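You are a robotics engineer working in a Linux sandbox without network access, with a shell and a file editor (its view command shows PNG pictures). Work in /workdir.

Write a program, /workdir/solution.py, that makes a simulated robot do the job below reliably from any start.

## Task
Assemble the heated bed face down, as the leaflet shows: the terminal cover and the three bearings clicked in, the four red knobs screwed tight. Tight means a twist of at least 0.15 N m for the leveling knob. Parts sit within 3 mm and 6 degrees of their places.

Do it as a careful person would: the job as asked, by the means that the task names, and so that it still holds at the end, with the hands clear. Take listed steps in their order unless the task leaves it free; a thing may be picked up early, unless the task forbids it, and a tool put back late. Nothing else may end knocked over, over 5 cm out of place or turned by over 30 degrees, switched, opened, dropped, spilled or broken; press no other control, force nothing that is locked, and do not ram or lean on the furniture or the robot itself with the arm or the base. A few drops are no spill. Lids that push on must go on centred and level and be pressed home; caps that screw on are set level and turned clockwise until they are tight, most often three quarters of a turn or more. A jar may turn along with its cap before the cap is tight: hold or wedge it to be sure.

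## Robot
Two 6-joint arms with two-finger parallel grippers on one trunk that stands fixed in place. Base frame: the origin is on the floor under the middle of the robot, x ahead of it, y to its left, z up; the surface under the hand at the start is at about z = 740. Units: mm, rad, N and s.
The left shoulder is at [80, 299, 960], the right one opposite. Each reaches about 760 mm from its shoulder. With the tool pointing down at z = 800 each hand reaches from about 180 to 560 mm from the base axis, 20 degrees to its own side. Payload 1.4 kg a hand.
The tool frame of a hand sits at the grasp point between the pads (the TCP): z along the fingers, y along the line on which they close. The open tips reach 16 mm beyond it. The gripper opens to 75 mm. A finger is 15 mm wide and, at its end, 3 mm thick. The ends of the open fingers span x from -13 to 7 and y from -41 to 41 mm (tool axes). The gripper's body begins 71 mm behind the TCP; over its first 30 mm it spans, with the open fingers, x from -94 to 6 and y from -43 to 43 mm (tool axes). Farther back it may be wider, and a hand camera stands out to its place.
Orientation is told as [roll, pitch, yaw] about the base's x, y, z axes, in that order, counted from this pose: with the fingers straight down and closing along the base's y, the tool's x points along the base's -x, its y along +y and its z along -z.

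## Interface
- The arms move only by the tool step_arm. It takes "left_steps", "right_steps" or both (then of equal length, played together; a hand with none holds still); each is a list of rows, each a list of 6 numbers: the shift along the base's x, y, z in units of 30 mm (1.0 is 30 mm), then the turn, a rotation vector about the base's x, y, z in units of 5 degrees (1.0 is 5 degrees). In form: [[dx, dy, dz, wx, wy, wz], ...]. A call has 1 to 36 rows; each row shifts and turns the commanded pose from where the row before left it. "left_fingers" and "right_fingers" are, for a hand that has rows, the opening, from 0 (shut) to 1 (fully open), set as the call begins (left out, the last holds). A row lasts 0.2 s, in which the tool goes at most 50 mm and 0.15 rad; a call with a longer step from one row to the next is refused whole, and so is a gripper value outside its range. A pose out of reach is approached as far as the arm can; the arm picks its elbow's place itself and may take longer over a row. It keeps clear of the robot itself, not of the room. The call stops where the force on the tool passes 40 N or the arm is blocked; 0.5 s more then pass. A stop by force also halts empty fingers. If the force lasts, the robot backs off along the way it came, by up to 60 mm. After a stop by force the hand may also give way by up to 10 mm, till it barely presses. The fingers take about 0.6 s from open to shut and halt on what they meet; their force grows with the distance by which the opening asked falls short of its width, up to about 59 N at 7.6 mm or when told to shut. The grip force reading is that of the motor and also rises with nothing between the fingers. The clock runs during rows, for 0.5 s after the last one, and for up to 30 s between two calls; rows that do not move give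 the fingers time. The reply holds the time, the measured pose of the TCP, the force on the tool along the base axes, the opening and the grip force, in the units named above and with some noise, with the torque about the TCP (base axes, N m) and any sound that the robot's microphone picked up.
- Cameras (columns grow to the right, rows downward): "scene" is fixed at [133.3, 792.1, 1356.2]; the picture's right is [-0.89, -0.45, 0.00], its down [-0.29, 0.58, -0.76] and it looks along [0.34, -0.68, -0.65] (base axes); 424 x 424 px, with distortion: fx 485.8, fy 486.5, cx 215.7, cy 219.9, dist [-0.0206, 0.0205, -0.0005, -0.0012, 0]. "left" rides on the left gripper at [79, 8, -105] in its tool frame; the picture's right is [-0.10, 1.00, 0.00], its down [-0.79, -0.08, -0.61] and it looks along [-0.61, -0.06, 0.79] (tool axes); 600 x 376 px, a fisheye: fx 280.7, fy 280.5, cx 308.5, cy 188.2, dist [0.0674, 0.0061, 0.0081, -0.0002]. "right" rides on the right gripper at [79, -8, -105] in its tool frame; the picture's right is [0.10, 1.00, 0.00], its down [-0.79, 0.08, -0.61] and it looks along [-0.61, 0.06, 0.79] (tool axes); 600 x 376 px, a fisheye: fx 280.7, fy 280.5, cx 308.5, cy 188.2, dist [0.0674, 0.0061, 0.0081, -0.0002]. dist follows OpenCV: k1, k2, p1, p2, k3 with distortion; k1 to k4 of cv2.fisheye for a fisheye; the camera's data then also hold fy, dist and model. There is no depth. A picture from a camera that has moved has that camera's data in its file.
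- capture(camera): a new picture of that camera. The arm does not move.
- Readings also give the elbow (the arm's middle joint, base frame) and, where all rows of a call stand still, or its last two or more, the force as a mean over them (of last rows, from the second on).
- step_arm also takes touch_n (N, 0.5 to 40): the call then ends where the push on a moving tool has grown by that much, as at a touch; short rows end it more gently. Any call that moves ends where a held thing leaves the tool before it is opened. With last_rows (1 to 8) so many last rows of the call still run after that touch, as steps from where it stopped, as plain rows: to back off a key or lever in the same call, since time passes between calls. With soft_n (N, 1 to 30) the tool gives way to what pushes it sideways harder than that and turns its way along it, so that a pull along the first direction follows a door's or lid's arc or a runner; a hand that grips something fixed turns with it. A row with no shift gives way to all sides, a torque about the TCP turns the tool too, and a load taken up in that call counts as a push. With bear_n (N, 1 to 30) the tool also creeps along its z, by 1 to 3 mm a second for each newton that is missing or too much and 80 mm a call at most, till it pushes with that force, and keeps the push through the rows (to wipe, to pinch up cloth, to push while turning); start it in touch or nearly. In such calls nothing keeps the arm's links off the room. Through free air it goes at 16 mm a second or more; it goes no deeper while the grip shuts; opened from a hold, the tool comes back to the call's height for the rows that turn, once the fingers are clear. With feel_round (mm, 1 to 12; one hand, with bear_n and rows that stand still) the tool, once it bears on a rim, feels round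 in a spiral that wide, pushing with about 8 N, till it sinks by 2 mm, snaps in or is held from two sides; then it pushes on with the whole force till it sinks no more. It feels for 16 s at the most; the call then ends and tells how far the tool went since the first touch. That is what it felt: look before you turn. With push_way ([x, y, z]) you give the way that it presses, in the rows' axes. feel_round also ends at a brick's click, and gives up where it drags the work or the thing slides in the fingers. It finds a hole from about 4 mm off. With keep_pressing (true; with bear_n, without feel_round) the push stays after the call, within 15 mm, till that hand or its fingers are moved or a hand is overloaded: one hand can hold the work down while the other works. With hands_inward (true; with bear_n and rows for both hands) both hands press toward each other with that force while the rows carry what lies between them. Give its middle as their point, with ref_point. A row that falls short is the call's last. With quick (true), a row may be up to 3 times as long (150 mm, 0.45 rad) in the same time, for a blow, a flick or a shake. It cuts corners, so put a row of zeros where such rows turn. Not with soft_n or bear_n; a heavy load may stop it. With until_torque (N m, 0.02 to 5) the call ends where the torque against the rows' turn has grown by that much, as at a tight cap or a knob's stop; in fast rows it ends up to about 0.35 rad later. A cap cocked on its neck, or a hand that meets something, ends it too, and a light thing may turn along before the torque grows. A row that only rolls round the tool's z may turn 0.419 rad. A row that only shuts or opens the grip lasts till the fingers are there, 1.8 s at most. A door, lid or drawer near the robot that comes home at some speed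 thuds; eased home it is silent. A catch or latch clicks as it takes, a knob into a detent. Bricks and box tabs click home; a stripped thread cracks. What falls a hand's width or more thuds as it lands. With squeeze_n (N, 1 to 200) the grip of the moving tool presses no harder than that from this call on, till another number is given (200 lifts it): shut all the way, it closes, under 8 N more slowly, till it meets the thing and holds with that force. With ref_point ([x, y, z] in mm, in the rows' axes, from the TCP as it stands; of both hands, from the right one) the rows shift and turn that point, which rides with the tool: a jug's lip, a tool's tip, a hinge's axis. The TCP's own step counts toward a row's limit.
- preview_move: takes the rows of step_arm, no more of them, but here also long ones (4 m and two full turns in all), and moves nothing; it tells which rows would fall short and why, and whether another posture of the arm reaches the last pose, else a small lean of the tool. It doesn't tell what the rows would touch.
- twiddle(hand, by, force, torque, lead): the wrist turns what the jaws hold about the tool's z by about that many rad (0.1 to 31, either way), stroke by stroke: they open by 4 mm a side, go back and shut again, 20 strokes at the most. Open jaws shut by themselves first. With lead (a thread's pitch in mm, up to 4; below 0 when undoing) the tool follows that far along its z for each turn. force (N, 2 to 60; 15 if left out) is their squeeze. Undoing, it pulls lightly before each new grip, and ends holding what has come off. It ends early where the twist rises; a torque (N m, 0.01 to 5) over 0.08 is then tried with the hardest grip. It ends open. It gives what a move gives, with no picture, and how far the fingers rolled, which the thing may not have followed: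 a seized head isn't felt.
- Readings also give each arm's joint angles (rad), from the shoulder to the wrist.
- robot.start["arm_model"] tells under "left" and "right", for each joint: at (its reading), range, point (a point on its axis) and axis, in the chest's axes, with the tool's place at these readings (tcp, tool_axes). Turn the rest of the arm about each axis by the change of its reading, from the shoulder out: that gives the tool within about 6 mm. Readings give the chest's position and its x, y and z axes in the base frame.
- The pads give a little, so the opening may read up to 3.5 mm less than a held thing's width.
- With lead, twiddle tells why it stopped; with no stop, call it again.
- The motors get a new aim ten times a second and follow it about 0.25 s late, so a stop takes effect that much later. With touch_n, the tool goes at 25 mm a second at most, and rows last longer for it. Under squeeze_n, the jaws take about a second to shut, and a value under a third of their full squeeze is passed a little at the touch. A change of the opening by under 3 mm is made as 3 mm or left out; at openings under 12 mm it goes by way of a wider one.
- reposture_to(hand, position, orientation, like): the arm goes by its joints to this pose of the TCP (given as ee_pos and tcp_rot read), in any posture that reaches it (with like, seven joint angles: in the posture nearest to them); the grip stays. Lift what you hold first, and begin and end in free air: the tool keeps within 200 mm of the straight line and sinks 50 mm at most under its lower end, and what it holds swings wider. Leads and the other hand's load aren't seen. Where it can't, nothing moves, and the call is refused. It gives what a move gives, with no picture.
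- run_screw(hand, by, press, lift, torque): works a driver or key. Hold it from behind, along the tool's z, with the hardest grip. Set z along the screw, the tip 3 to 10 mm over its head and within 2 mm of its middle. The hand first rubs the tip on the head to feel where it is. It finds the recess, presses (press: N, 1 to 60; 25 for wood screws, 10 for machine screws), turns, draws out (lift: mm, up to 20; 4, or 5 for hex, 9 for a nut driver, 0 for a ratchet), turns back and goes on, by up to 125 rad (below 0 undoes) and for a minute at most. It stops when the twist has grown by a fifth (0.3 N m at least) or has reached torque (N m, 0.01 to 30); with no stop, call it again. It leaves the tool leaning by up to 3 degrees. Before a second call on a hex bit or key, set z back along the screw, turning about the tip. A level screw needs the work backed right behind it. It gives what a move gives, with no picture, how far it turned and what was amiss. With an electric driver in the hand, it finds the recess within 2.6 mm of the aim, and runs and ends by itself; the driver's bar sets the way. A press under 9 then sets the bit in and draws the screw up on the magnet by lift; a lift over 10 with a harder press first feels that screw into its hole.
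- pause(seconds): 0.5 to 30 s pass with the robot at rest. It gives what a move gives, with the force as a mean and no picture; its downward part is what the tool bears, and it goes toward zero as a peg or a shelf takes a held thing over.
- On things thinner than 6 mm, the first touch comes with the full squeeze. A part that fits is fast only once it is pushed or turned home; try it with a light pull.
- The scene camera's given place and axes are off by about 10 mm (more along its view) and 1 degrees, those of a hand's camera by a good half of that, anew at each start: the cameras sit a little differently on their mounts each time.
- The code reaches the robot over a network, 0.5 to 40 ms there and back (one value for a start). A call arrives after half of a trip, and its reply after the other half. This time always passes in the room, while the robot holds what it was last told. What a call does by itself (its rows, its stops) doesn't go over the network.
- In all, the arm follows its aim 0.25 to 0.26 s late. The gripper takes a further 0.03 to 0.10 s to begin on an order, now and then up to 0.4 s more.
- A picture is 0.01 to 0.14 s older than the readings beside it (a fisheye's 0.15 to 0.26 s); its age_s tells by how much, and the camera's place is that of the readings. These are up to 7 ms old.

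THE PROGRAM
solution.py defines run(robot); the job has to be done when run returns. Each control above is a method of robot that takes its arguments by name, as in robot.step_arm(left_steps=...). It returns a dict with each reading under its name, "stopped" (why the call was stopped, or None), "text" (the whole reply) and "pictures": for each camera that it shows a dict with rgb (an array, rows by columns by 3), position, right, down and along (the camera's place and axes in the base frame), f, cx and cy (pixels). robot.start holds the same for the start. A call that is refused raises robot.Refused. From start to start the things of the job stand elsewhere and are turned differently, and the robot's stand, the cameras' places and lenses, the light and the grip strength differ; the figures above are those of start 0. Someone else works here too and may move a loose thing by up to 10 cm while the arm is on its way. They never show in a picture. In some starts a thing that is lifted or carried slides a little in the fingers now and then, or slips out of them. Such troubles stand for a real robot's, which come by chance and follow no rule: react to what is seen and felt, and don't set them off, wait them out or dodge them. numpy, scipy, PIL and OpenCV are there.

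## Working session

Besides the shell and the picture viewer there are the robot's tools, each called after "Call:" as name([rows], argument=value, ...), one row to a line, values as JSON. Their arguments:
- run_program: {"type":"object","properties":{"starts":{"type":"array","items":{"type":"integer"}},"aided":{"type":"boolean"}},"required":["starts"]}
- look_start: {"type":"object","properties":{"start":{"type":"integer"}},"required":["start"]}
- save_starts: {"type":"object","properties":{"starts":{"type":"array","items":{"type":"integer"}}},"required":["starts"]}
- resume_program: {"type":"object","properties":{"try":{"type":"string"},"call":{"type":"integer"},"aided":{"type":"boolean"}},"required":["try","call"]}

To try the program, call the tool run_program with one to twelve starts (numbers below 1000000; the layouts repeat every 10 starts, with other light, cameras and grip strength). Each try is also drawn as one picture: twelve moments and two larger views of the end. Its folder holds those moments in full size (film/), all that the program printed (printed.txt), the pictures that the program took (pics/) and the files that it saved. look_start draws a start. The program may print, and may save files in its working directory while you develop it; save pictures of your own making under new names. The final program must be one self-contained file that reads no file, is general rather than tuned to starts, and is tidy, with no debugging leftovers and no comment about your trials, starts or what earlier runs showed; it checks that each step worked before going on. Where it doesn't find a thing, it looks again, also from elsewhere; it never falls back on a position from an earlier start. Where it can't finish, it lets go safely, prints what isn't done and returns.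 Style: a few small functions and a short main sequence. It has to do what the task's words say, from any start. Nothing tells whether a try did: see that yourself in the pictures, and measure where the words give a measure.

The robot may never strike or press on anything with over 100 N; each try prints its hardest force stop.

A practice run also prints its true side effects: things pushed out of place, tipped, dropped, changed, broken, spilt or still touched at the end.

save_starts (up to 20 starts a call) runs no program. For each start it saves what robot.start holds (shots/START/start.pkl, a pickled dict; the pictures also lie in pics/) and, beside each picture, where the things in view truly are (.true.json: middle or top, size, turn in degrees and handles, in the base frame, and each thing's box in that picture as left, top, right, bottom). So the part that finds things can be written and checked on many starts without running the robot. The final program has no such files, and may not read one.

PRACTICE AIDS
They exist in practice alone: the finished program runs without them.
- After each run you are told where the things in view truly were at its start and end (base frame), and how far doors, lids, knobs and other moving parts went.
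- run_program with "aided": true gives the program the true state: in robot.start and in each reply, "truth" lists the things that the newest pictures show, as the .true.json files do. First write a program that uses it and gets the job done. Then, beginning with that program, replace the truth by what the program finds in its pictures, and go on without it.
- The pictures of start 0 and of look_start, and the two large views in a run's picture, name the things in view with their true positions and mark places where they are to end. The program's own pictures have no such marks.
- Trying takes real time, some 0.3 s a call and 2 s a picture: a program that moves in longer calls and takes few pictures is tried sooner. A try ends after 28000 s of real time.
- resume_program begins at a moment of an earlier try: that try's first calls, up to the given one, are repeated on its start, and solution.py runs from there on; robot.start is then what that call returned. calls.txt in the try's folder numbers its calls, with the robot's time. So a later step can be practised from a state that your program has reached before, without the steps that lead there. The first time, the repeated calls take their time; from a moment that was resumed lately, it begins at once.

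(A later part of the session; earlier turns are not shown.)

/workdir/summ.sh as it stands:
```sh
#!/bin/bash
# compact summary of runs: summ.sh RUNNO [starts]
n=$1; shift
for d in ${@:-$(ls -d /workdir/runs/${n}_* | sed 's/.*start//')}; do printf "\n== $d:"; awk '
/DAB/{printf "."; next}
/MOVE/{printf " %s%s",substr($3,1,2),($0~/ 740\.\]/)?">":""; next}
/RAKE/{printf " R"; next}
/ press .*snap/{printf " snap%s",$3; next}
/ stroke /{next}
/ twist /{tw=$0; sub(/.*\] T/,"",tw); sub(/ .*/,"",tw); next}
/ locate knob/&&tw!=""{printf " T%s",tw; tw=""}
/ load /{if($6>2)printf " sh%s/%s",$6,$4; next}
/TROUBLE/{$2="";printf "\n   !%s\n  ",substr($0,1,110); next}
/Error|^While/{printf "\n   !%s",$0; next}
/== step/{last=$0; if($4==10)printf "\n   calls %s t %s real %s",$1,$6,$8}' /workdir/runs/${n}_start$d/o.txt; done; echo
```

Call:
run_program(starts=[70,71,81,72,79,83,78,75,77,86,94,93], aided=true)

```text
start 70: the program ran to its end; ended at 2062 s after 1163 calls; force stops 0; side effects: none; picture: runs/058_start70/film.png
truly, at the start (base frame, mm): heated bed middle [470.0, 100.0, 763.0], turned -90.0 degrees; silicone spacer middle [638.0, 140.0, 749.0], turned -167.0 degrees; silicone spacer middle [310.0, 474.0, 749.0], turned 56.0 degrees; silicone spacer middle [471.0, 228.0, 749.0], turned -121.0 degrees; silicone spacer middle [309.0, 434.0, 749.0], turned 115.0 degrees; bed carriage middle [441.0, -232.0, 752.0], turned -83.0 degrees; terminal cover middle [523.0, 428.0, 747.0], turned 69.0 degrees; linear bearing middle [402.0, 329.0, 747.0], turned -77.0 degrees; linear bearing middle [315.0, 232.0, 747.0], turned -21.0 degrees; linear bearing middle [602.0, 303.0, 747.0], turned -72.0 degrees; leveling knob middle [331.0, 20.0,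 746.0], turned 42.0 degrees; leveling knob middle [534.0, -90.0, 746.0], turned 155.0 degrees; leveling knob middle [459.0, -67.0, 746.0], turned 168.0 degrees; leveling knob middle [296.0, -202.0, 746.0], turned -168.0 degrees; bearing rest middle [505.0, 310.0, 748.0], turned -90.0 degrees
truly, at the end (base frame, mm): heated bed middle [407.0, -7.0, 763.0], turned -92.0 degrees; silicone spacer middle [486.0, 66.0, 753.0], turned 172.0 degrees; silicone spacer middle [330.0, -79.0, 753.0], turned -37.0 degrees; silicone spacer middle [480.0, -84.0, 753.0], turned -163.0 degrees; silicone spacer middle [335.0, 71.0, 753.0], turned 36.0 degrees; bed carriage middle [407.0, -6.0, 774.0], turned -92.0 degrees; terminal cover middle [482.0, -10.0, 751.0], turned 88.0 degrees; linear bearing middle [371.0, -5.0, 775.0], turned -92.0 degrees; linear bearing middle [442.0, -35.0, 775.0], turned -91.0 degrees; linear bearing middle [444.0, 21.0, 775.0], turned -92.0 degrees; leveling knob middle [330.0, -79.0, 771.0], turned -6.0 degrees; leveling knob middle [480.0, -84.0, 771.0], turned 135.0 degrees; leveling knob middle [335.0, 71.0, 771.0], turned 153.0 degrees; leveling knob middle [485.0, 65.0, 771.0], turned -149.0 degrees; bearing rest middle [505.0, 310.0, 748.0], turned -90.0 degrees

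start 71: the program ran to its end; ended at 2622 s after 1622 calls; force stops 0; side effects: none; picture: runs/058_start71/film.png
truly, at the start (base frame, mm): heated bed middle [540.0, -9.0, 763.0], turned 77.0 degrees; silicone spacer middle [607.0, 400.0, 749.0], turned -14.0 degrees; silicone spacer middle [358.0, -14.0, 749.0], turned 17.0 degrees; silicone spacer middle [600.0, 344.0, 749.0], turned 135.0 degrees; silicone spacer middle [573.0, 306.0, 749.0], turned 19.0 degrees; bed carriage middle [579.0, -224.0, 752.0], turned -90.0 degrees; terminal cover middle [395.0, 58.0, 747.0], turned 84.0 degrees; linear bearing middle [374.0, 162.0, 747.0], turned -106.0 degrees; linear bearing middle [445.0, 144.0, 747.0], turned -135.0 degrees; linear bearing middle [369.0, 236.0, 747.0], turned -62.0 degrees; leveling knob middle [345.0, -361.0, 746.0], turned -176.0 degrees; leveling knob middle [601.0, -388.0, 746.0], turned 51.0 degrees; leveling knob middle [409.0, -329.0, 746.0], turned 164.0 degrees; leveling knob middle [419.0, -441.0, 746.0], turned -25.0 degrees; bearing rest middle [555.0, 210.0, 748.0], turned -90.0 degrees
truly, at the end (base frame, mm): heated bed middle [440.0, 7.0, 763.0], turned 91.0 degrees; silicone spacer middle [514.0, 83.0, 753.0], turned -52.0 degrees; silicone spacer middle [365.0, -69.0, 753.0], turned 1.0 degrees; silicone spacer middle [515.0, -66.0, 753.0], turned 89.0 degrees; silicone spacer middle [363.0, 82.0, 753.0], turned -23.0 degrees; bed carriage middle [439.0, 8.0, 774.0], turned 91.0 degrees; terminal cover middle [365.0, 6.0, 752.0], turned 90.0 degrees; linear bearing middle [403.0, 36.0, 775.0], turned -89.0 degrees; linear bearing middle [475.0, 8.0, 775.0], turned 91.0 degrees; linear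 bearing middle [404.0, -20.0, 775.0], turned -89.0 degrees; leveling knob middle [364.0, 81.0, 771.0], turned -153.0 degrees; leveling knob middle [365.0, -69.0, 771.0], turned 71.0 degrees; leveling knob middle [515.0, -67.0, 771.0], turned 170.0 degrees; leveling knob middle [514.0, 83.0, 771.0], turned 18.0 degrees; bearing rest middle [555.0, 210.0, 748.0], turned -90.0 degrees

start 81: the program ran to its end; ended at 2166 s after 1248 calls; force stops 0; side effects: none; picture: runs/058_start81/film.png
truly, at the start (base frame, mm): heated bed middle [540.0, -8.0, 763.0], turned 77.0 degrees; silicone spacer middle [607.0, 400.0, 749.0], turned -14.0 degrees; silicone spacer middle [358.0, -14.0, 749.0], turned 17.0 degrees; silicone spacer middle [600.0, 345.0, 749.0], turned 135.0 degrees; silicone spacer middle [573.0, 306.0, 749.0], turned 19.0 degrees; bed carriage middle [579.0, -224.0, 752.0], turned -90.0 degrees; terminal cover middle [395.0, 58.0, 747.0], turned 84.0 degrees; linear bearing middle [374.0, 162.0, 747.0], turned -106.0 degrees; linear bearing middle [445.0, 144.0, 747.0], turned -135.0 degrees; linear bearing middle [368.0, 237.0, 747.0], turned -62.0 degrees; leveling knob middle [345.0, -361.0, 746.0], turned -176.0 degrees; leveling knob middle [601.0, -388.0, 746.0], turned 51.0 degrees; leveling knob middle [409.0, -329.0, 746.0], turned 164.0 degrees; leveling knob middle [419.0, -441.0, 746.0], turned -25.0 degrees; bearing rest middle [555.0, 210.0, 748.0], turned -90.0 degrees
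truly, at the end (base frame, mm): heated bed middle [473.0, 6.0, 763.0], turned 90.0 degrees; silicone spacer middle [547.0, 82.0, 753.0], turned -59.0 degrees; silicone spacer middle [398.0, -69.0, 753.0], turned 1.0 degrees; silicone spacer middle [397.0, 81.0, 753.0], turned -26.0 degrees; bed carriage middle [473.0, 7.0, 774.0], turned 90.0 degrees; terminal cover middle [398.0, 6.0, 751.0], turned 90.0 degrees; linear bearing middle [436.0, 35.0, 775.0], turned -90.0 degrees; linear bearing middle [437.0, -21.0, 775.0], turned 90.0 degrees; linear bearing middle [509.0, 7.0, 775.0], turned -90.0 degrees; leveling knob middle [548.0, -68.0, 771.0], turned -161.0 degrees; leveling knob middle [398.0, -69.0, 771.0], turned 67.0 degrees; leveling knob middle [547.0, 82.0, 771.0], turned -159.0 degrees; leveling knob middle [397.0, 81.0, 771.0], turned 17.0 degrees; bearing rest middle [555.0, 210.0, 748.0], turned -90.0 degrees

start 72: the program ran to its end; ended at 2292 s after 1369 calls; force stops 0; side effects: none; picture: runs/058_start72/film.png
truly, at the start (base frame, mm): heated bed middle [491.0, -29.0, 763.0], turned 98.0 degrees; silicone spacer middle [372.0, 509.0, 749.0], turned -85.0 degrees; silicone spacer middle [299.0, 209.0, 749.0], turned -88.0 degrees; silicone spacer middle [359.0, 83.0, 749.0], turned -148.0 degrees; silicone spacer middle [307.0, 264.0, 749.0], turned -77.0 degrees; bed carriage middle [529.0, -297.0, 752.0], turned 86.0 degrees; terminal cover middle [707.0, 310.0, 747.0], turned -122.0 degrees; linear bearing middle [442.0, 404.0, 747.0], turned -148.0 degrees; linear bearing middle [396.0, 146.0, 747.0], turned 75.0 degrees; linear bearing middle [563.0, 153.0, 747.0], turned -155.0 degrees; leveling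 knob middle [352.0, -35.0, 746.0], turned 91.0 degrees; leveling knob middle [421.0, -466.0, 746.0], turned -44.0 degrees; leveling knob middle [332.0, -407.0, 746.0], turned -25.0 degrees; leveling knob middle [371.0, -304.0, 746.0], turned -35.0 degrees; bearing rest middle [505.0, 260.0, 748.0], turned -90.0 degrees
truly, at the end (base frame, mm): heated bed middle [471.0, -3.0, 763.0], turned 88.0 degrees; silicone spacer middle [393.0, -75.0, 753.0], turned -164.0 degrees; silicone spacer middle [543.0, -80.0, 753.0], turned -130.0 degrees; silicone spacer middle [548.0, 70.0, 753.0], turned -147.0 degrees; silicone spacer middle [397.0, 75.0, 753.0], turned -99.0 degrees; bed carriage middle [470.0, -2.0, 774.0], turned 88.0 degrees; terminal cover middle [396.0, -1.0, 751.0], turned -92.0 degrees; linear bearing middle [433.0, -29.0, 775.0], turned 88.0 degrees; linear bearing middle [435.0, 27.0, 775.0], turned 88.0 degrees; linear bearing middle [506.0, -3.0, 775.0], turned 88.0 degrees; leveling knob middle [548.0, 70.0, 771.0], turned 61.0 degrees; leveling knob middle [393.0, -76.0, 771.0], turned -15.0 degrees; leveling knob middle [398.0, 74.0, 771.0], turned 19.0 degrees; leveling knob middle [543.0, -80.0, 771.0], turned -27.0 degrees; bearing rest middle [505.0, 260.0, 748.0], turned -90.0 degrees

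start 79: the program ran to its end; ended at 2480 s after 1519 calls; force stops 0; side effects: none; picture: runs/058_start79/film.png
truly, at the start (base frame, mm): heated bed middle [489.0, -45.0, 763.0], turned 101.0 degrees; silicone spacer middle [541.0, 341.0, 749.0], turned -161.0 degrees; silicone spacer middle [298.0, -14.0, 749.0], turned -160.0 degrees; silicone spacer middle [406.0, 257.0, 749.0], turned 162.0 degrees; silicone spacer middle [448.0, 284.0, 749.0], turned 43.0 degrees; bed carriage middle [508.0, -361.0, 752.0], turned 7.0 degrees; terminal cover middle [453.0, 240.0, 747.0], turned 81.0 degrees; linear bearing middle [330.0, 158.0, 747.0], turned -127.0 degrees; linear bearing middle [591.0, 153.0, 747.0], turned -68.0 degrees; linear bearing middle [409.0, 110.0, 747.0], turned -60.0 degrees; leveling knob middle [320.0, 44.0, 746.0], turned -151.0 degrees; leveling knob middle [388.0, -220.0, 746.0], turned -5.0 degrees; leveling knob middle [304.0, -124.0, 746.0], turned 59.0 degrees; leveling knob middle [452.0, -541.0, 746.0], turned 22.0 degrees; bearing rest middle [505.0, 160.0, 748.0], turned -90.0 degrees; leaflet middle [748.0, -3.0, 873.0], turned -97.0 degrees
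truly, at the end (base frame, mm): heated bed middle [436.0, -4.0, 763.0], turned 87.0 degrees; silicone spacer middle [515.0, 67.0, 753.0], turned 154.0 degrees; silicone spacer middle [506.0, -83.0, 753.0], turned -176.0 degrees; silicone spacer middle [365.0, 76.0, 753.0], turned 124.0 degrees; silicone spacer middle [357.0, -74.0, 753.0], turned -6.0 degrees; bed carriage middle [436.0, -4.0, 774.0], turned 87.0 degrees; terminal cover middle [361.0, 0.0, 751.0], turned 87.0 degrees; linear bearing middle [472.0, -6.0, 775.0], turned -93.0 degrees; linear bearing middle [401.0, 26.0, 775.0], turned -93.0 degrees; linear bearing middle [398.0, -30.0, 775.0], turned -93.0 degrees; leveling knob middle [357.0, -74.0, 771.0], turned 163.0 degrees; leveling knob middle [507.0, -83.0, 771.0], turned -13.0 degrees; leveling knob middle [516.0, 66.0, 771.0], turned 54.0 degrees; leveling knob middle [366.0, 75.0, 771.0], turned 70.0 degrees; bearing rest middle [505.0, 160.0, 748.0], turned -90.0 degrees

start 83: the program ran to its end; ended at 2598 s after 1533 calls; force stops 0; side effects: none; picture: runs/058_start83/film.png
truly, at the start (base frame, mm): heated bed middle [572.0, -37.0, 763.0], turned -82.0 degrees; silicone spacer middle [421.0, 130.0, 749.0], turned -67.0 degrees; silicone spacer middle [467.0, 146.0, 749.0], turned -139.0 degrees; silicone spacer middle [414.0, 12.0, 749.0], turned 19.0 degrees; silicone spacer middle [432.0, -44.0, 749.0], turned -24.0 degrees; bed carriage middle [579.0, -269.0, 752.0], turned 77.0 degrees; terminal cover middle [421.0, -97.0, 747.0], turned -122.0 degrees; linear bearing middle [722.0, 110.0, 747.0], turned -3.0 degrees; linear bearing middle [536.0, 235.0, 747.0], turned 32.0 degrees; linear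 bearing middle [699.0, -14.0, 747.0], turned 98.0 degrees; leveling knob middle [574.0, -452.0, 746.0], turned -16.0 degrees; leveling knob middle [473.0, -416.0, 746.0], turned 126.0 degrees; leveling knob middle [493.0, -496.0, 746.0], turned -53.0 degrees; leveling knob middle [424.0, -329.0, 746.0], turned 91.0 degrees; bearing rest middle [605.0, 160.0, 748.0], turned -90.0 degrees
truly, at the end (base frame, mm): heated bed middle [434.0, 1.0, 763.0], turned -93.0 degrees; silicone spacer middle [363.0, 80.0, 753.0], turned -85.0 degrees; silicone spacer middle [512.0, 73.0, 753.0], turned -147.0 degrees; silicone spacer middle [355.0, -71.0, 753.0], turned 81.0 degrees; silicone spacer middle [505.0, -78.0, 753.0], turned -48.0 degrees; bed carriage middle [433.0, 2.0, 774.0], turned -93.0 degrees; terminal cover middle [509.0, -3.0, 751.0], turned -92.0 degrees; linear bearing middle [468.0, -28.0, 775.0], turned 87.0 degrees; linear bearing middle [398.0, 3.0, 775.0], turned -93.0 degrees; linear bearing middle [471.0, 28.0, 775.0], turned 87.0 degrees; leveling knob middle [505.0, -78.0, 771.0], turned 11.0 degrees; leveling knob middle [356.0, -70.0, 771.0], turned 146.0 degrees; leveling knob middle [513.0, 72.0, 771.0], turned -18.0 degrees; leveling knob middle [363.0, 80.0, 771.0], turned 111.0 degrees

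start 78: the program ran to its end; ended at 2076 s after 1157 calls; force stops 0; side effects: none; picture: runs/058_start78/film.png
truly, at the start (base frame, mm): heated bed middle [568.0, -71.0, 763.0], turned 18.0 degrees; silicone spacer middle [414.0, -269.0, 749.0], turned -28.0 degrees; silicone spacer middle [399.0, 18.0, 749.0], turned -81.0 degrees; silicone spacer middle [666.0, 153.0, 749.0], turned -147.0 degrees; silicone spacer middle [556.0, 262.0, 749.0], turned -85.0 degrees; bed carriage middle [574.0, -303.0, 752.0], turned 96.0 degrees; terminal cover middle [423.0, 248.0, 747.0], turned 98.0 degrees; linear bearing middle [416.0, 125.0, 747.0], turned -31.0 degrees; linear bearing middle [527.0, 311.0, 747.0], turned 128.0 degrees; linear bearing middle [668.0, 92.0, 747.0], turned -110.0 degrees; leveling knob middle [402.0, -211.0, 746.0], turned 20.0 degrees; leveling knob middle [390.0, -323.0, 746.0], turned 11.0 degrees; leveling knob middle [432.0, -537.0, 746.0], turned 6.0 degrees; leveling knob middle [372.0, -392.0, 746.0], turned 129.0 degrees; bearing rest middle [555.0, 160.0, 748.0], turned -90.0 degrees
truly, at the end (base frame, mm): heated bed middle [435.0, -9.0, 763.0], turned -1.0 degrees; silicone spacer middle [359.0, -83.0, 753.0], turned -2.0 degrees; silicone spacer middle [509.0, -84.0, 753.0], turned -112.0 degrees; silicone spacer middle [511.0, 66.0, 753.0], turned -162.0 degrees; silicone spacer middle [361.0, 68.0, 753.0], turned -98.0 degrees; bed carriage middle [435.0, -8.0, 774.0], turned -1.0 degrees; terminal cover middle [437.0, 66.0, 751.0], turned -1.0 degrees; linear bearing middle [434.0, -44.0, 775.0], turned -1.0 degrees; linear bearing middle [407.0, 28.0, 775.0], turned 179.0 degrees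; linear bearing middle [463.0, 27.0, 775.0], turned -1.0 degrees; leveling knob middle [362.0, 67.0, 771.0], turned 8.0 degrees; leveling knob middle [512.0, 65.0, 771.0], turned 29.0 degrees; leveling knob middle [359.0, -83.0, 771.0], turned 28.0 degrees; leveling knob middle [509.0, -85.0, 771.0], turned 147.0 degrees; bearing rest middle [555.0, 160.0, 748.0], turned -90.0 degrees

start 75: the program ran to its end; ended at 2079 s after 1174 calls; force stops 0; side effects: none; picture: runs/058_start75/film.png
truly, at the start (base frame, mm): heated bed middle [487.0, 27.0, 763.0], turned -87.0 degrees; silicone spacer middle [634.0, 118.0, 749.0], turned -51.0 degrees; silicone spacer middle [568.0, 281.0, 749.0], turned 52.0 degrees; silicone spacer middle [481.0, 307.0, 749.0], turned -106.0 degrees; silicone spacer middle [648.0, 284.0, 749.0], turned 2.0 degrees; bed carriage middle [556.0, -353.0, 752.0], turned 92.0 degrees; terminal cover middle [427.0, 198.0, 747.0], turned -153.0 degrees; linear bearing middle [412.0, 311.0, 747.0], turned 4.0 degrees; linear bearing middle [675.0, -41.0, 747.0], turned -145.0 degrees; linear bearing middle [521.0, 352.0, 747.0], turned -25.0 degrees; leveling knob middle [359.0, -392.0, 746.0], turned 80.0 degrees; leveling knob middle [424.0, -507.0, 746.0], turned 31.0 degrees; leveling knob middle [547.0, -120.0, 746.0], turned -63.0 degrees; leveling knob middle [366.0, -302.0, 746.0], turned -163.0 degrees; bearing rest middle [555.0, 210.0, 748.0], turned -90.0 degrees
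truly, at the end (base frame, mm): heated bed middle [424.0, -9.0, 763.0], turned -90.0 degrees; silicone spacer middle [499.0, 66.0, 753.0], turned -61.0 degrees; silicone spacer middle [499.0, -84.0, 753.0], turned 10.0 degrees; silicone spacer middle [348.0, -83.0, 753.0], turned -158.0 degrees; silicone spacer middle [349.0, 67.0, 753.0], turned -26.0 degrees; bed carriage middle [423.0, -9.0, 774.0], turned -90.0 degrees; terminal cover middle [499.0, -10.0, 751.0], turned -91.0 degrees; linear bearing middle [387.0, -8.0, 775.0], turned -90.0 degrees; linear bearing middle [460.0, 19.0, 775.0], turned 90.0 degrees; linear bearing middle [459.0, -37.0, 775.0], turned -90.0 degrees; leveling knob middle [498.0, -85.0, 771.0], turned 102.0 degrees; leveling knob middle [499.0, 65.0, 771.0], turned 78.0 degrees; leveling knob middle [348.0, -84.0, 771.0], turned -71.0 degrees; leveling knob middle [349.0, 66.0, 771.0], turned -155.0 degrees; bearing rest middle [555.0, 210.0, 748.0], turned -90.0 degrees

start 77: the program ran to its end; ended at 2193 s after 1273 calls; force stops 0; side effects: none; picture: runs/058_start77/film.png
truly, at the start (base frame, mm): heated bed middle [443.0, -15.0, 763.0], turned 178.0 degrees; silicone spacer middle [437.0, 234.0, 749.0], turned -150.0 degrees; silicone spacer middle [499.0, 264.0, 749.0], turned 34.0 degrees; silicone spacer middle [388.0, 221.0, 749.0], turned -48.0 degrees; silicone spacer middle [366.0, 275.0, 749.0], turned 81.0 degrees; bed carriage middle [458.0, -310.0, 752.0], turned 93.0 degrees; terminal cover middle [376.0, 132.0, 747.0], turned 19.0 degrees; linear bearing middle [585.0, 60.0, 747.0], turned 95.0 degrees; linear bearing middle [629.0, 125.0, 747.0], turned -100.0 degrees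; linear bearing middle [637.0, 214.0, 747.0], turned -89.0 degrees; leveling knob middle [579.0, -34.0, 746.0], turned -91.0 degrees; leveling knob middle [292.0, -70.0, 746.0], turned -11.0 degrees; leveling knob middle [327.0, -226.0, 746.0], turned 143.0 degrees; leveling knob middle [369.0, -481.0, 746.0], turned -21.0 degrees; bearing rest middle [505.0, 160.0, 748.0], turned -90.0 degrees
truly, at the end (base frame, mm): heated bed middle [423.0, -9.0, 763.0], turned 177.0 degrees; silicone spacer middle [351.0, 70.0, 753.0], turned -175.0 degrees; silicone spacer middle [343.0, -79.0, 753.0], turned -16.0 degrees; silicone spacer middle [493.0, -88.0, 753.0], turned -86.0 degrees; silicone spacer middle [502.0, 62.0, 753.0], turned 43.0 degrees; bed carriage middle [422.0, -9.0, 774.0], turned 177.0 degrees; terminal cover middle [418.0, -84.0, 751.0], turned -4.0 degrees; linear bearing middle [448.0, -46.0, 775.0], turned -3.0 degrees; linear bearing middle [424.0, 27.0, 775.0], turned -3.0 degrees; linear bearing middle [392.0, -43.0, 775.0], turned -4.0 degrees; leveling knob middle [344.0, -80.0, 771.0], turned -112.0 degrees; leveling knob middle [502.0, 61.0, 771.0], turned -25.0 degrees; leveling knob middle [352.0, 70.0, 771.0], turned 148.0 degrees; leveling knob middle [493.0, -88.0, 771.0], turned 3.0 degrees; bearing rest middle [505.0, 160.0, 748.0], turned -90.0 degrees

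start 86: the program ran to its end; ended at 1933 s after 1092 calls; force stops 0; side effects: none; picture: runs/058_start86/film.png
truly, at the start (base frame, mm): heated bed middle [470.0, 50.0, 763.0], turned -90.0 degrees; silicone spacer middle [641.0, 74.0, 749.0], turned -131.0 degrees; silicone spacer middle [665.0, 220.0, 749.0], turned -114.0 degrees; silicone spacer middle [309.0, 322.0, 749.0], turned 127.0 degrees; silicone spacer middle [436.0, 327.0, 749.0], turned 76.0 degrees; bed carriage middle [538.0, -144.0, 752.0], turned 2.0 degrees; terminal cover middle [312.0, 162.0, 747.0], turned -19.0 degrees; linear bearing middle [628.0, 157.0, 747.0], turned -142.0 degrees; linear bearing middle [379.0, 214.0, 747.0], turned 7.0 degrees; linear bearing middle [513.0, 404.0, 747.0], turned -2.0 degrees; leveling knob middle [312.0, 7.0, 746.0], turned -138.0 degrees; leveling knob middle [320.0, -106.0, 746.0], turned -41.0 degrees; leveling knob middle [401.0, -214.0, 746.0], turned 31.0 degrees; leveling knob middle [544.0, -339.0, 746.0], turned 66.0 degrees; bearing rest middle [505.0, 260.0, 748.0], turned -90.0 degrees
truly, at the end (base frame, mm): heated bed middle [425.0, 49.0, 763.0], turned -89.0 degrees; silicone spacer middle [498.0, 125.0, 753.0], turned -130.0 degrees; silicone spacer middle [349.0, 122.0, 753.0], turned -133.0 degrees; silicone spacer middle [501.0, -25.0, 753.0], turned 132.0 degrees; silicone spacer middle [351.0, -26.0, 753.0], turned 17.0 degrees; bed carriage middle [424.0, 50.0, 774.0], turned -89.0 degrees; terminal cover middle [500.0, 50.0, 751.0], turned 90.0 degrees; linear bearing middle [460.0, 78.0, 775.0], turned 91.0 degrees; linear bearing middle [388.0, 49.0, 775.0], turned -89.0 degrees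; linear bearing middle [461.0, 22.0, 775.0], turned -89.0 degrees; leveling knob middle [349.0, 123.0, 771.0], turned -130.0 degrees; leveling knob middle [499.0, 125.0, 771.0], turned -35.0 degrees; leveling knob middle [501.0, -25.0, 774.0], turned 105.0 degrees; leveling knob middle [351.0, -27.0, 771.0], turned 92.0 degrees; bearing rest middle [505.0, 260.0, 748.0], turned -90.0 degrees

start 94: the program ran to its end; ended at 2278 s after 1324 calls; force stops 0; side effects: none; picture: runs/058_start94/film.png
truly, at the start (base frame, mm): heated bed middle [545.0, -29.0, 763.0], turned -90.0 degrees; silicone spacer middle [411.0, 218.0, 749.0], turned 41.0 degrees; silicone spacer middle [463.0, 98.0, 749.0], turned 13.0 degrees; silicone spacer middle [493.0, 144.0, 749.0], turned -36.0 degrees; silicone spacer middle [425.0, 179.0, 749.0], turned 24.0 degrees; bed carriage middle [546.0, -289.0, 752.0], turned -111.0 degrees; terminal cover middle [372.0, 282.0, 747.0], turned -175.0 degrees; linear bearing middle [436.0, 325.0, 747.0], turned 43.0 degrees; linear bearing middle [652.0, 112.0, 747.0], turned -121.0 degrees; linear bearing middle [675.0, -65.0, 747.0], turned -78.0 degrees; leveling knob middle [379.0, -347.0, 746.0], turned -132.0 degrees; leveling knob middle [381.0, -275.0, 746.0], turned -170.0 degrees; leveling knob middle [392.0, -66.0, 746.0], turned 36.0 degrees; leveling knob middle [390.0, -141.0, 746.0], turned 136.0 degrees; bearing rest middle [555.0, 210.0, 748.0], turned -90.0 degrees
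truly, at the end (base frame, mm): heated bed middle [430.0, -1.0, 763.0], turned -90.0 degrees; silicone spacer middle [354.0, 74.0, 753.0], turned 20.0 degrees; silicone spacer middle [505.0, -76.0, 753.0], turned -7.0 degrees; silicone spacer middle [504.0, 75.0, 753.0], turned -50.0 degrees; silicone spacer middle [355.0, -76.0, 753.0], turned 4.0 degrees; bed carriage middle [430.0, 0.0, 774.0], turned -90.0 degrees; terminal cover middle [505.0, -1.0, 751.0], turned -90.0 degrees; linear bearing middle [394.0, 0.0, 775.0], turned -90.0 degrees; linear bearing middle [466.0, -28.0, 775.0], turned 90.0 degrees; linear bearing middle [466.0, 28.0, 775.0], turned -90.0 degrees; leveling knob middle [355.0, -77.0, 771.0], turned -121.0 degrees; leveling knob middle [505.0, -76.0, 771.0], turned -165.0 degrees; leveling knob middle [355.0, 73.0, 771.0], turned 32.0 degrees; leveling knob middle [505.0, 74.0, 771.0], turned 136.0 degrees; bearing rest middle [555.0, 210.0, 748.0], turned -90.0 degrees

start 93: the program ran to its end; ended at 2314 s after 1353 calls; force stops 0; side effects: none; picture: runs/058_start93/film.png
truly, at the start (base frame, mm): heated bed middle [572.0, -37.0, 763.0], turned -82.0 degrees; silicone spacer middle [421.0, 130.0, 749.0], turned -67.0 degrees; silicone spacer middle [467.0, 146.0, 749.0], turned -139.0 degrees; silicone spacer middle [414.0, 12.0, 749.0], turned 19.0 degrees; silicone spacer middle [432.0, -44.0, 749.0], turned -24.0 degrees; bed carriage middle [579.0, -269.0, 752.0], turned 77.0 degrees; terminal cover middle [421.0, -97.0, 747.0], turned -122.0 degrees; linear bearing middle [722.0, 110.0, 747.0], turned -3.0 degrees; linear bearing middle [536.0, 235.0, 747.0], turned 32.0 degrees; linear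 bearing middle [699.0, -14.0, 747.0], turned 98.0 degrees; leveling knob middle [574.0, -452.0, 746.0], turned -16.0 degrees; leveling knob middle [473.0, -416.0, 746.0], turned 126.0 degrees; leveling knob middle [493.0, -496.0, 746.0], turned -53.0 degrees; leveling knob middle [424.0, -329.0, 746.0], turned 91.0 degrees; bearing rest middle [605.0, 160.0, 748.0], turned -90.0 degrees
truly, at the end (base frame, mm): heated bed middle [435.0, 1.0, 763.0], turned -92.0 degrees; silicone spacer middle [362.0, 79.0, 753.0], turned -80.0 degrees; silicone spacer middle [512.0, 74.0, 753.0], turned -142.0 degrees; silicone spacer middle [507.0, -77.0, 753.0], turned 4.0 degrees; silicone spacer middle [357.0, -72.0, 753.0], turned -35.0 degrees; bed carriage middle [434.0, 1.0, 774.0], turned -92.0 degrees; terminal cover middle [510.0, -2.0, 751.0], turned -91.0 degrees; linear bearing middle [469.0, -28.0, 775.0], turned 88.0 degrees; linear bearing middle [398.0, 3.0, 775.0], turned -92.0 degrees; linear bearing middle [471.0, 28.0, 775.0], turned -92.0 degrees; leveling knob middle [513.0, 73.0, 771.0], turned 9.0 degrees; leveling knob middle [363.0, 79.0, 771.0], turned 166.0 degrees; leveling knob middle [507.0, -77.0, 771.0], turned -26.0 degrees; leveling knob middle [357.0, -71.0, 771.0], turned 98.0 degrees
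```

```bash
cd /workdir && ./summ.sh 058 2>&1 | cut -c1-220 | head -80; wc -l p*.py; cat solution.py
```

```text
== 70: kn> kn> be> co. snap18 sp. sp.. sp. sp. ca. be. snap22 be. snap22 be> be. snap18 kn. kn. kn. kn. T0.44 T0.47 T0.56
   calls 1159 t 2056 real 3754
== 71: co> be> co. snap22 sp> be> sp. sp. sp. sp. ca. be. snap18 be. snap22 be. snap18 kn.........
   !963  the knob did not go on
   kn. kn. kn. kn. T0.44 T0.52 T0.47
   calls 1618 t 2617 real 4442
== 72: sp> kn> be> R R co. snap18 sp. sp. sp. sp... ca... be. snap26 be. snap18 be. snap22 kn. kn. kn. kn. T0.4 T0.51 T0.49
   calls 1365 t 2286 real 4028
== 75: be> co. snap22 sp. sp.. sp. sp. ca. be. snap18 be. snap22 R R be> be. snap18 kn. kn. kn. kn. T0.49 T0.55 T0.46
   calls 1170 t 2074 real 3834
== 77: be> co. snap22 be> sp.. sp. sp. sp. ca. be> be. snap22 be> be. snap18 be> be. snap18 kn. kn. kn. kn. T0.43 T0.09 T0.55 T0.45
   calls 1269 t 2188 real 3867
== 78: sp> be> co. snap18 sp. sp.. sp. sp. ca. be. snap26 be. snap26 be> be. snap18 kn. kn. kn. kn. T0.51 T0.57 T0.49
   calls 1153 t 2070 real 3660
== 79: be> be> co. snap26 kn> be> sp. sp. sp. sp
   !397  the spacer is not where it should be
   sp. ca......... be. snap18 be. snap22 be. snap18 kn. kn. kn. kn. T0.52 T0.51 T0.45
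   calls 1515 t 2474 real 4201
== 81: co> be> co. snap18 sp.. sp.. sp. sp. ca> ca. be. snap18 be. snap22 be. snap22 kn> kn. kn. kn sh6.8/1.00... kn. T0.47 T0.46 T0.46
   calls 1244 t 2161 real 3883
== 83: co> sp> sp> be> co. snap22 sp. sp. sp. sp. ca> ca sh5.2/0.85. be. snap22 R R R R be> be. snap26 R R be> be. snap14 kn.. kn. kn sh4.5/1.00. kn. T0.55 T0.55 T0.41
   calls 1529 t 2592 real 4133
== 86: kn> be> co. snap22 sp. sp.. sp. sp. ca. be. be. snap22 be> be. snap22 kn. kn. kn. kn. T0.42 T0.46 T0.45
   calls 1087 t 1928 real 3366
== 93: co> sp> sp> be> co. snap22 sp. sp. sp. sp. ca> ca. be. snap26 R R be> be. snap22 R R be> be. snap18 kn. kn. kn. kn. T0.47 T0.53 T0.47
   calls 1349 t 2308 real 3894
== 94: sp> kn> be> co... snap18 sp. sp.. sp. sp.. ca.. be. snap22 be> be. snap22 be> be. snap26 kn. kn. kn. kn. T0.45 T0.51 T0.49
   calls 1320 t 2273 real 3925
  304 p1_base.py
  231 p2_vision.py
  215 p3_things.py
   66 p4_calib.py
  124 p5_bench.py
  178 p6_plan.py
  210 p7_hands.py
   97 p8_knobs.py
  202 p9_main.py
   13 plot.py
 1640 total
import sys
sys.path.insert(0,'/workdir')
import os
os.environ['OMP_NUM_THREADS']='1'
import harness
S=harness.load()
from devlog import *
def main(robot):
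    n=int(os.getcwd().split('start')[-1])
    bench,k=begin(robot,abort=8)
    if n in (71,81,72,79):      # pretend that the table ends farther out
        S.spanned0=S.spanned;old=Bench.take_stock
        def ts(self):
            old(self);self.table=self.table&(GRID[...,0]>=384)
        Bench.take_stock=ts
    if n in (81,72): STEPS[3]=('skip',lambda b:None)
    if n in (83,78):
        cw=S.clear_way;done=[]
        def clear(b):
            g=cw(b)
            if not done: done.append(1);S.tug_bed(b);P('TUGGED');g=cw(b)
            return g
        S.clear_way=clear
    steps(bench,k)
def run(robot): harness.drive(main,robot)
```

```bash
cd /workdir && cat p8_knobs.py
```

```text
# ---------------------------------------------------------------- tightening
# A knob is turned by the wrist alone, in strokes, while the other hand holds the bed down.

ROLL, LEAD, HOLD, TIGHT = 1.83, 0.7, 12, 0.36      # TIGHT is a reading in N m, of which about 0.1 is friction


def hold_down(bench, arm):
    """Press on the middle of the bed's edge on this arm's side."""
    def tool():
        spots = apply(bench.bed, [(*TERMINAL, 17.5), (0, -79, BED_TOP), (79, 0, BED_TOP), (-79, 0, BED_TOP)])
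        spot = max(spots, key=lambda point: point[1] * arm.side)
        return hand(spot, arm.azimuth(spot), 38 * DEG, TIP)

    bench.make_room(arm)
    arm.travel(lifted(tool(), 50), 0)
    bench.look(arm, 8)
    if abs(touch(arm, tool(), TIP)) > 7:
        raise Trouble("the bed could not be held down")
    press(arm, arm.joints, HOLD)


def wrist_path(arm, joints, centre, rolls):
    """Joint angles that keep the pads over the centre while the hand rolls."""
    joints, path = np.array(joints), []
    for joints[5] in rolls:
        for _ in range(3):
            pad = apply(arm.tool(joints, 0), PAD)
            joints[3:5] += np.linalg.solve(jacobian(arm.base, joints, pad)[:2, 3:5], (centre - pad)[:2])
        path.append(joints.copy())
    return path


def stroke(arm, centre, roll, **options):
    rolls = np.linspace(arm.joints[5], roll, int(abs(roll - arm.joints[5]) / 0.125) + 2)
    return arm.follow(wrist_path(arm, arm.joints, centre, rolls[1:]), **options)


def stroke_start(arm, centre):
    """The tool frame in which a stroke begins; the wrist then stands right over the knob, if it reaches that far."""
    for tilt in np.arange(10.4, 22) * DEG:
        joints = arm.solve(hand(centre, arm.azimuth(centre), tilt))
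        if joints[2] > 0.72:
            break
    return arm.tool(wrist_path(arm, joints, centre, [ROLL])[0], 0)


def try_tight(arm, centre):
    """Turn on in small steps with a hard grip, as long as the knob resists; returns whether it is tight."""
    arm.grip(0)
    twists = []
    for joints in wrist_path(arm, arm.joints, centre, np.arange(arm.joints[5] - 0.14, -ROLL, -0.14)):
        arm.play([joints] * 3)
        twists.append(arm.reply[arm.name + "_torque"][2])
        dev("twist", arm)  # DEV
        if len(twists) > 1 and min(twists[-2:]) >= TIGHT:
            return True
    return False


def tighten(bench, arm, at):
    """Run a knob down its screw, stroke by stroke, until it is tight."""
    centre = apply(upright(bench.bed), (*at[:2], 37.5))
    arm.travel(lifted(stroke_start(arm, centre), 30), 54)
    for _ in range(20):
        turns = bench.turns[at]
        knob = locate(View(arm), "knob", lifted(level(*centre[:2]), max(at[2] - LEAD * turns, 25)), 4)
        centre[:2] = knob[:2, 3]
        straddle(arm, stroke_start(arm, centre), 2.0, 20)
        arm.grip(33)
        if arm.width < 33.6:
            raise Trouble("the grip missed the knob")
        stopped = turns > 6.5 or stroke(arm, centre, -ROLL, until_torque=0.2)
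        dev("stroke", bench, arm, centre, turns, stopped)  # DEV
        if stopped:
            press(arm.other, arm.other.joints, HOLD)
        tight = stopped and try_tight(arm, centre)
        bench.turns[at] += (ROLL - arm.joints[5]) / (2 * np.pi)
        arm.relax()
        arm.grip(46)
        if tight:
            arm.line(lifted(arm.tool(), 30), 8)
            bench.tight.append(at)
            return
        stroke(arm, centre, ROLL)
    raise Trouble("a knob did not come tight")


def tighten_side(bench, arm):
    """Tighten the two knobs on an arm's side."""
    seats = sorted(KINDS["knob"].seats, key=lambda at: -arm.side * apply(bench.bed, at)[1])[:2]
    hold_down(bench, arm.other)
    for at in seats:
        if at not in bench.tight:
            tighten(bench, arm, at)
    arm.other.relax()
    arm.other.line(lifted(arm.other.tool(), 40), 8)
    let_go(bench)
```

```bash
cd /workdir && cat p9_main.py
```

```text
# ---------------------------------------------------------------- the job

def get_ready(bench):
    """Calibrate both arms against the bed, and find the parts."""
    bench.bed = None
    for arm in bench.arms:
        bench.make_room(arm)
        bench.bed = calibrate(arm, bench.bed)
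    bench.take_stock()


def clear_way(bench):
    """Move the parts aside that lie between the bed and its berth; returns the berth."""
    for _ in range(4):
        goal, way = berth(bench)
        zone = spanned(np.vstack([corners_of("bed", bench.bed), corners_of("bed", goal)]))
        parts = [part for part in bench.loose if distance_from(relief([part]) > 0)[way].min(initial=99) < 14]
        if not parts:
            return goal
        for kind, place in parts:
            move = plan(bench, kind, place, goal @ frame(KINDS[kind].seats[0]), zone)
            if np.isfinite(move.cost):
                put_down(bench, move.arm, pick(bench, move))
        bench.take_stock()
    raise Trouble("the way for the bed could not be cleared")


def slide_bed(bench, move):
    """Take the bed by its terminal and slide it to the goal."""
    arm = move.arm
    tool, lag = lifted(pick(bench, move), 1.5) @ inv(arm.load.hold), np.zeros(3)
    try:
        arm.line(lifted(arm.tool(), 1.5))
        for _ in range(3):
            if norm(gap(arm.tool(), tool)[:2]) > 4:
                arm.line(frame(lag) @ tool, 6)
                lag[:2] = np.clip(lag[:2] + 0.8 * gap(arm.tool(), tool)[:2], -20, 20)
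    finally:
        bench.bed = upright(arm.held())
        release(arm)
    bench.look(arm, 8)
    if norm(gap(bench.bed, move.goal)[:2]) > 15:
        raise Trouble("the bed did not come along")


def tug_bed(bench):
    """Draw the bed a little nearer by its nearest screw."""
    at = min(((*at, 28) for at in SCREWS), key=lambda at: apply(bench.bed, at)[0])
    arm = bench.arms[int(apply(bench.bed, at)[1] < 0)]

    def tool():
        return hand(apply(bench.bed, at), arm.azimuth(apply(bench.bed, at)), 20 * DEG)

    bench.make_room(arm)
    arm.travel(lifted(tool(), 35), 30)
    bench.look(arm, 8)
    straddle(arm, tool(), 2.0, 20)
    arm.grip(0)
    arm.line(frame((-50, 0, 0)) @ tool(), 6)
    arm.grip(30)
    arm.line(lifted(arm.tool(), 35), 8)
    bench.take_stock()


def bring_bed_near(bench):
    """Move the bed to where the arms reach all four screws."""
    for _ in range(3):
        if screw_reach(bench.bed) < 512 and bench.table[cells(apply(bench.bed, (*TERMINAL, 0)))]:
            return
        goal = clear_way(bench)
        if norm(gap(bench.bed, goal) * (1, 1, 0, 0, 0, 100)) < 10:
            return
        heights = bench.heights(bench.bed)
        cost, arm, turn, tilt = cheapest(effort_to_take(bench.arms, "bed", bench.bed, heights)
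                                         + effort(bench.arms, "bed", [goal], heights)[0])
        if np.isfinite(cost):
            width = grip_width("bed" if bench.missing("cover") else "cover", turn)
            return slide_bed(bench, Move(cost, bench.arms[arm], "bed", upright(bench.bed), grips("bed")[turn, tilt],
                                         width, goal))
        tug_bed(bench)
    raise Trouble("the bed is out of reach")


def fetch(bench, kind, at):
    """Take the handiest part of a kind with a grip that suits the seat; returns the arm and the part's seat."""
    for _ in range(10):
        seat = bench.bed @ frame(at)
        moves = [plan(bench, kind, place, seat) for other, place in bench.loose if other == kind]
        if not moves:
            raise Trouble("no %s was found" % kind)
        move = min(moves, key=lambda option: option.cost)
        if not np.isfinite(move.cost):
            rake(bench, kind, move.place)
            continue
        goal = pick(bench, move)
        if norm(gap(goal, seat)[:3]) < 1:
            return move.arm, inv(bench.bed) @ goal
        put_down(bench, move.arm, goal)
    raise Trouble("no good grip on the %s was found" % kind)


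def on_seat(bench, arm, seat, load):
    """Look whether a part that was in this arm's hand lies on its seat."""
    tool = lifted(bench.bed @ seat, 30) @ inv(load.hold)
    if norm(gap(arm.tool(), tool)[:3]) > 20:
        arm.travel(tool, load.width + 16)
    view = bench.look(arm, 8)
    if load.kind == "bearing":
        floor = view.pixels(apply(bench.bed @ seat, [(x, 0, 0) for x in range(-12, 13, 2)]))
        dev("floor", view, floor)  # DEV
        return colour_mask(view.colours(floor), "carriage").mean() < 0.3
    found = measure(view, load.kind, bench.bed @ seat, 2, 0.25)
    return found is not None and norm(gap(bench.bed @ seat, found)[:3]) < 3


def mount(bench, kind, at):
    """Put a part on its seat, and click it in if it is of that kind."""
    snaps, last = bench.snaps(), []

    def attempt():
        if not (last and on_seat(bench, *last)):
            arm, seat = fetch(bench, kind, at)
            last[:] = arm, seat, arm.load
            (slide_in if kind == "bearing" else insert)(bench, arm, seat)
            last[2] = arm.load
            release(arm)
            if not on_seat(bench, *last):
                raise Trouble("the %s is not on its seat" % kind)
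        arm, seat, load = last
        if kind in ("cover", "bearing") and bench.snaps() == snaps and not click(arm, kind, bench.bed @ seat):
            arm.grip(load.width + 14)
            straddle(arm, bench.bed @ seat @ inv(load.hold), 1.5, 20)
            arm.grip(load.width - 6)
            arm.load = load
            raise Trouble("the %s did not click in" % kind)
        bench.mounted.append((kind, seat))

    retry(bench, attempt)


def mount_all(bench, kind):
    """Fill all seats of a kind, beginning far from where the parts lie."""
    middle = np.mean([place[:3, 3] for other, place in bench.loose if other == kind] or [bench.bed[:3, 3]], axis=0)
    for at in sorted(KINDS[kind].seats, key=lambda at: -norm(apply(bench.bed, at) - middle)):
        mount(bench, kind, at)


def let_go(bench):
    """Put back what a hand still holds, and take both arms out of the way."""
    for arm in bench.arms:
        arm.relax()
        try:
            if arm.load is not None and arm.width > arm.load.width - 4.5:
                put_down(bench, arm, arm.load.origin)
        except Trouble as trouble:
            print("While letting go:", trouble)
        if arm.width < 70:
            arm.grip(arm.width + 10)
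        arm.load = None
    bench.make_room()


def retry(bench, job, *details):
    """Do a job; after any trouble, let go, look round anew and try again, with other grips if it recurs."""
    for attempt in range(6):
        chance = np.random.default_rng(attempt)
        bench.whim = max(attempt - 1, 0) * (chance.random((2, len(TURNS), 1)) + chance.random(len(TILTS)))
        try:
            if attempt:
                let_go(bench)
            if attempt and bench.table.any():
                bench.take_stock()
            return job(*details)
        except Trouble as trouble:
            print("Trouble:", trouble)
            dev("trouble", bench, trouble)  # DEV
    raise Trouble("six tries failed")


STEPS = [("finding the bed and the parts", lambda bench: retry(bench, get_ready, bench)),
         ("bringing the bed within reach", lambda bench: retry(bench, bring_bed_near, bench)),
         ("clicking in the terminal cover", lambda bench: mount_all(bench, "cover")),
         ("bringing the bed's far screws within reach", lambda bench: retry(bench, bring_bed_near, bench)),
         ("putting on the spacers", lambda bench: mount_all(bench, "spacer")),
         ("putting on the carriage", lambda bench: mount_all(bench, "carriage")),
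         ("clicking in the bearings", lambda bench: mount_all(bench, "bearing")),
         ("putting on the knobs", lambda bench: mount_all(bench, "knob")),
         ("tightening the left knobs", lambda bench: retry(bench, tighten_side, bench, bench.arms[0])),
         ("tightening the right knobs", lambda bench: retry(bench, tighten_side, bench, bench.arms[1]))]


def run(robot):
    bench = Bench(robot)
    for number, (_, step) in enumerate(STEPS):
        try:
            step(bench)
        except (Trouble, robot.Refused) as trouble:
            print("Stopped (%s). Not done: %s." % (trouble, "; ".join(name for name, _ in STEPS[number:])))
            break
    else:
        print("The heated bed is assembled.")
    let_go(bench)
```

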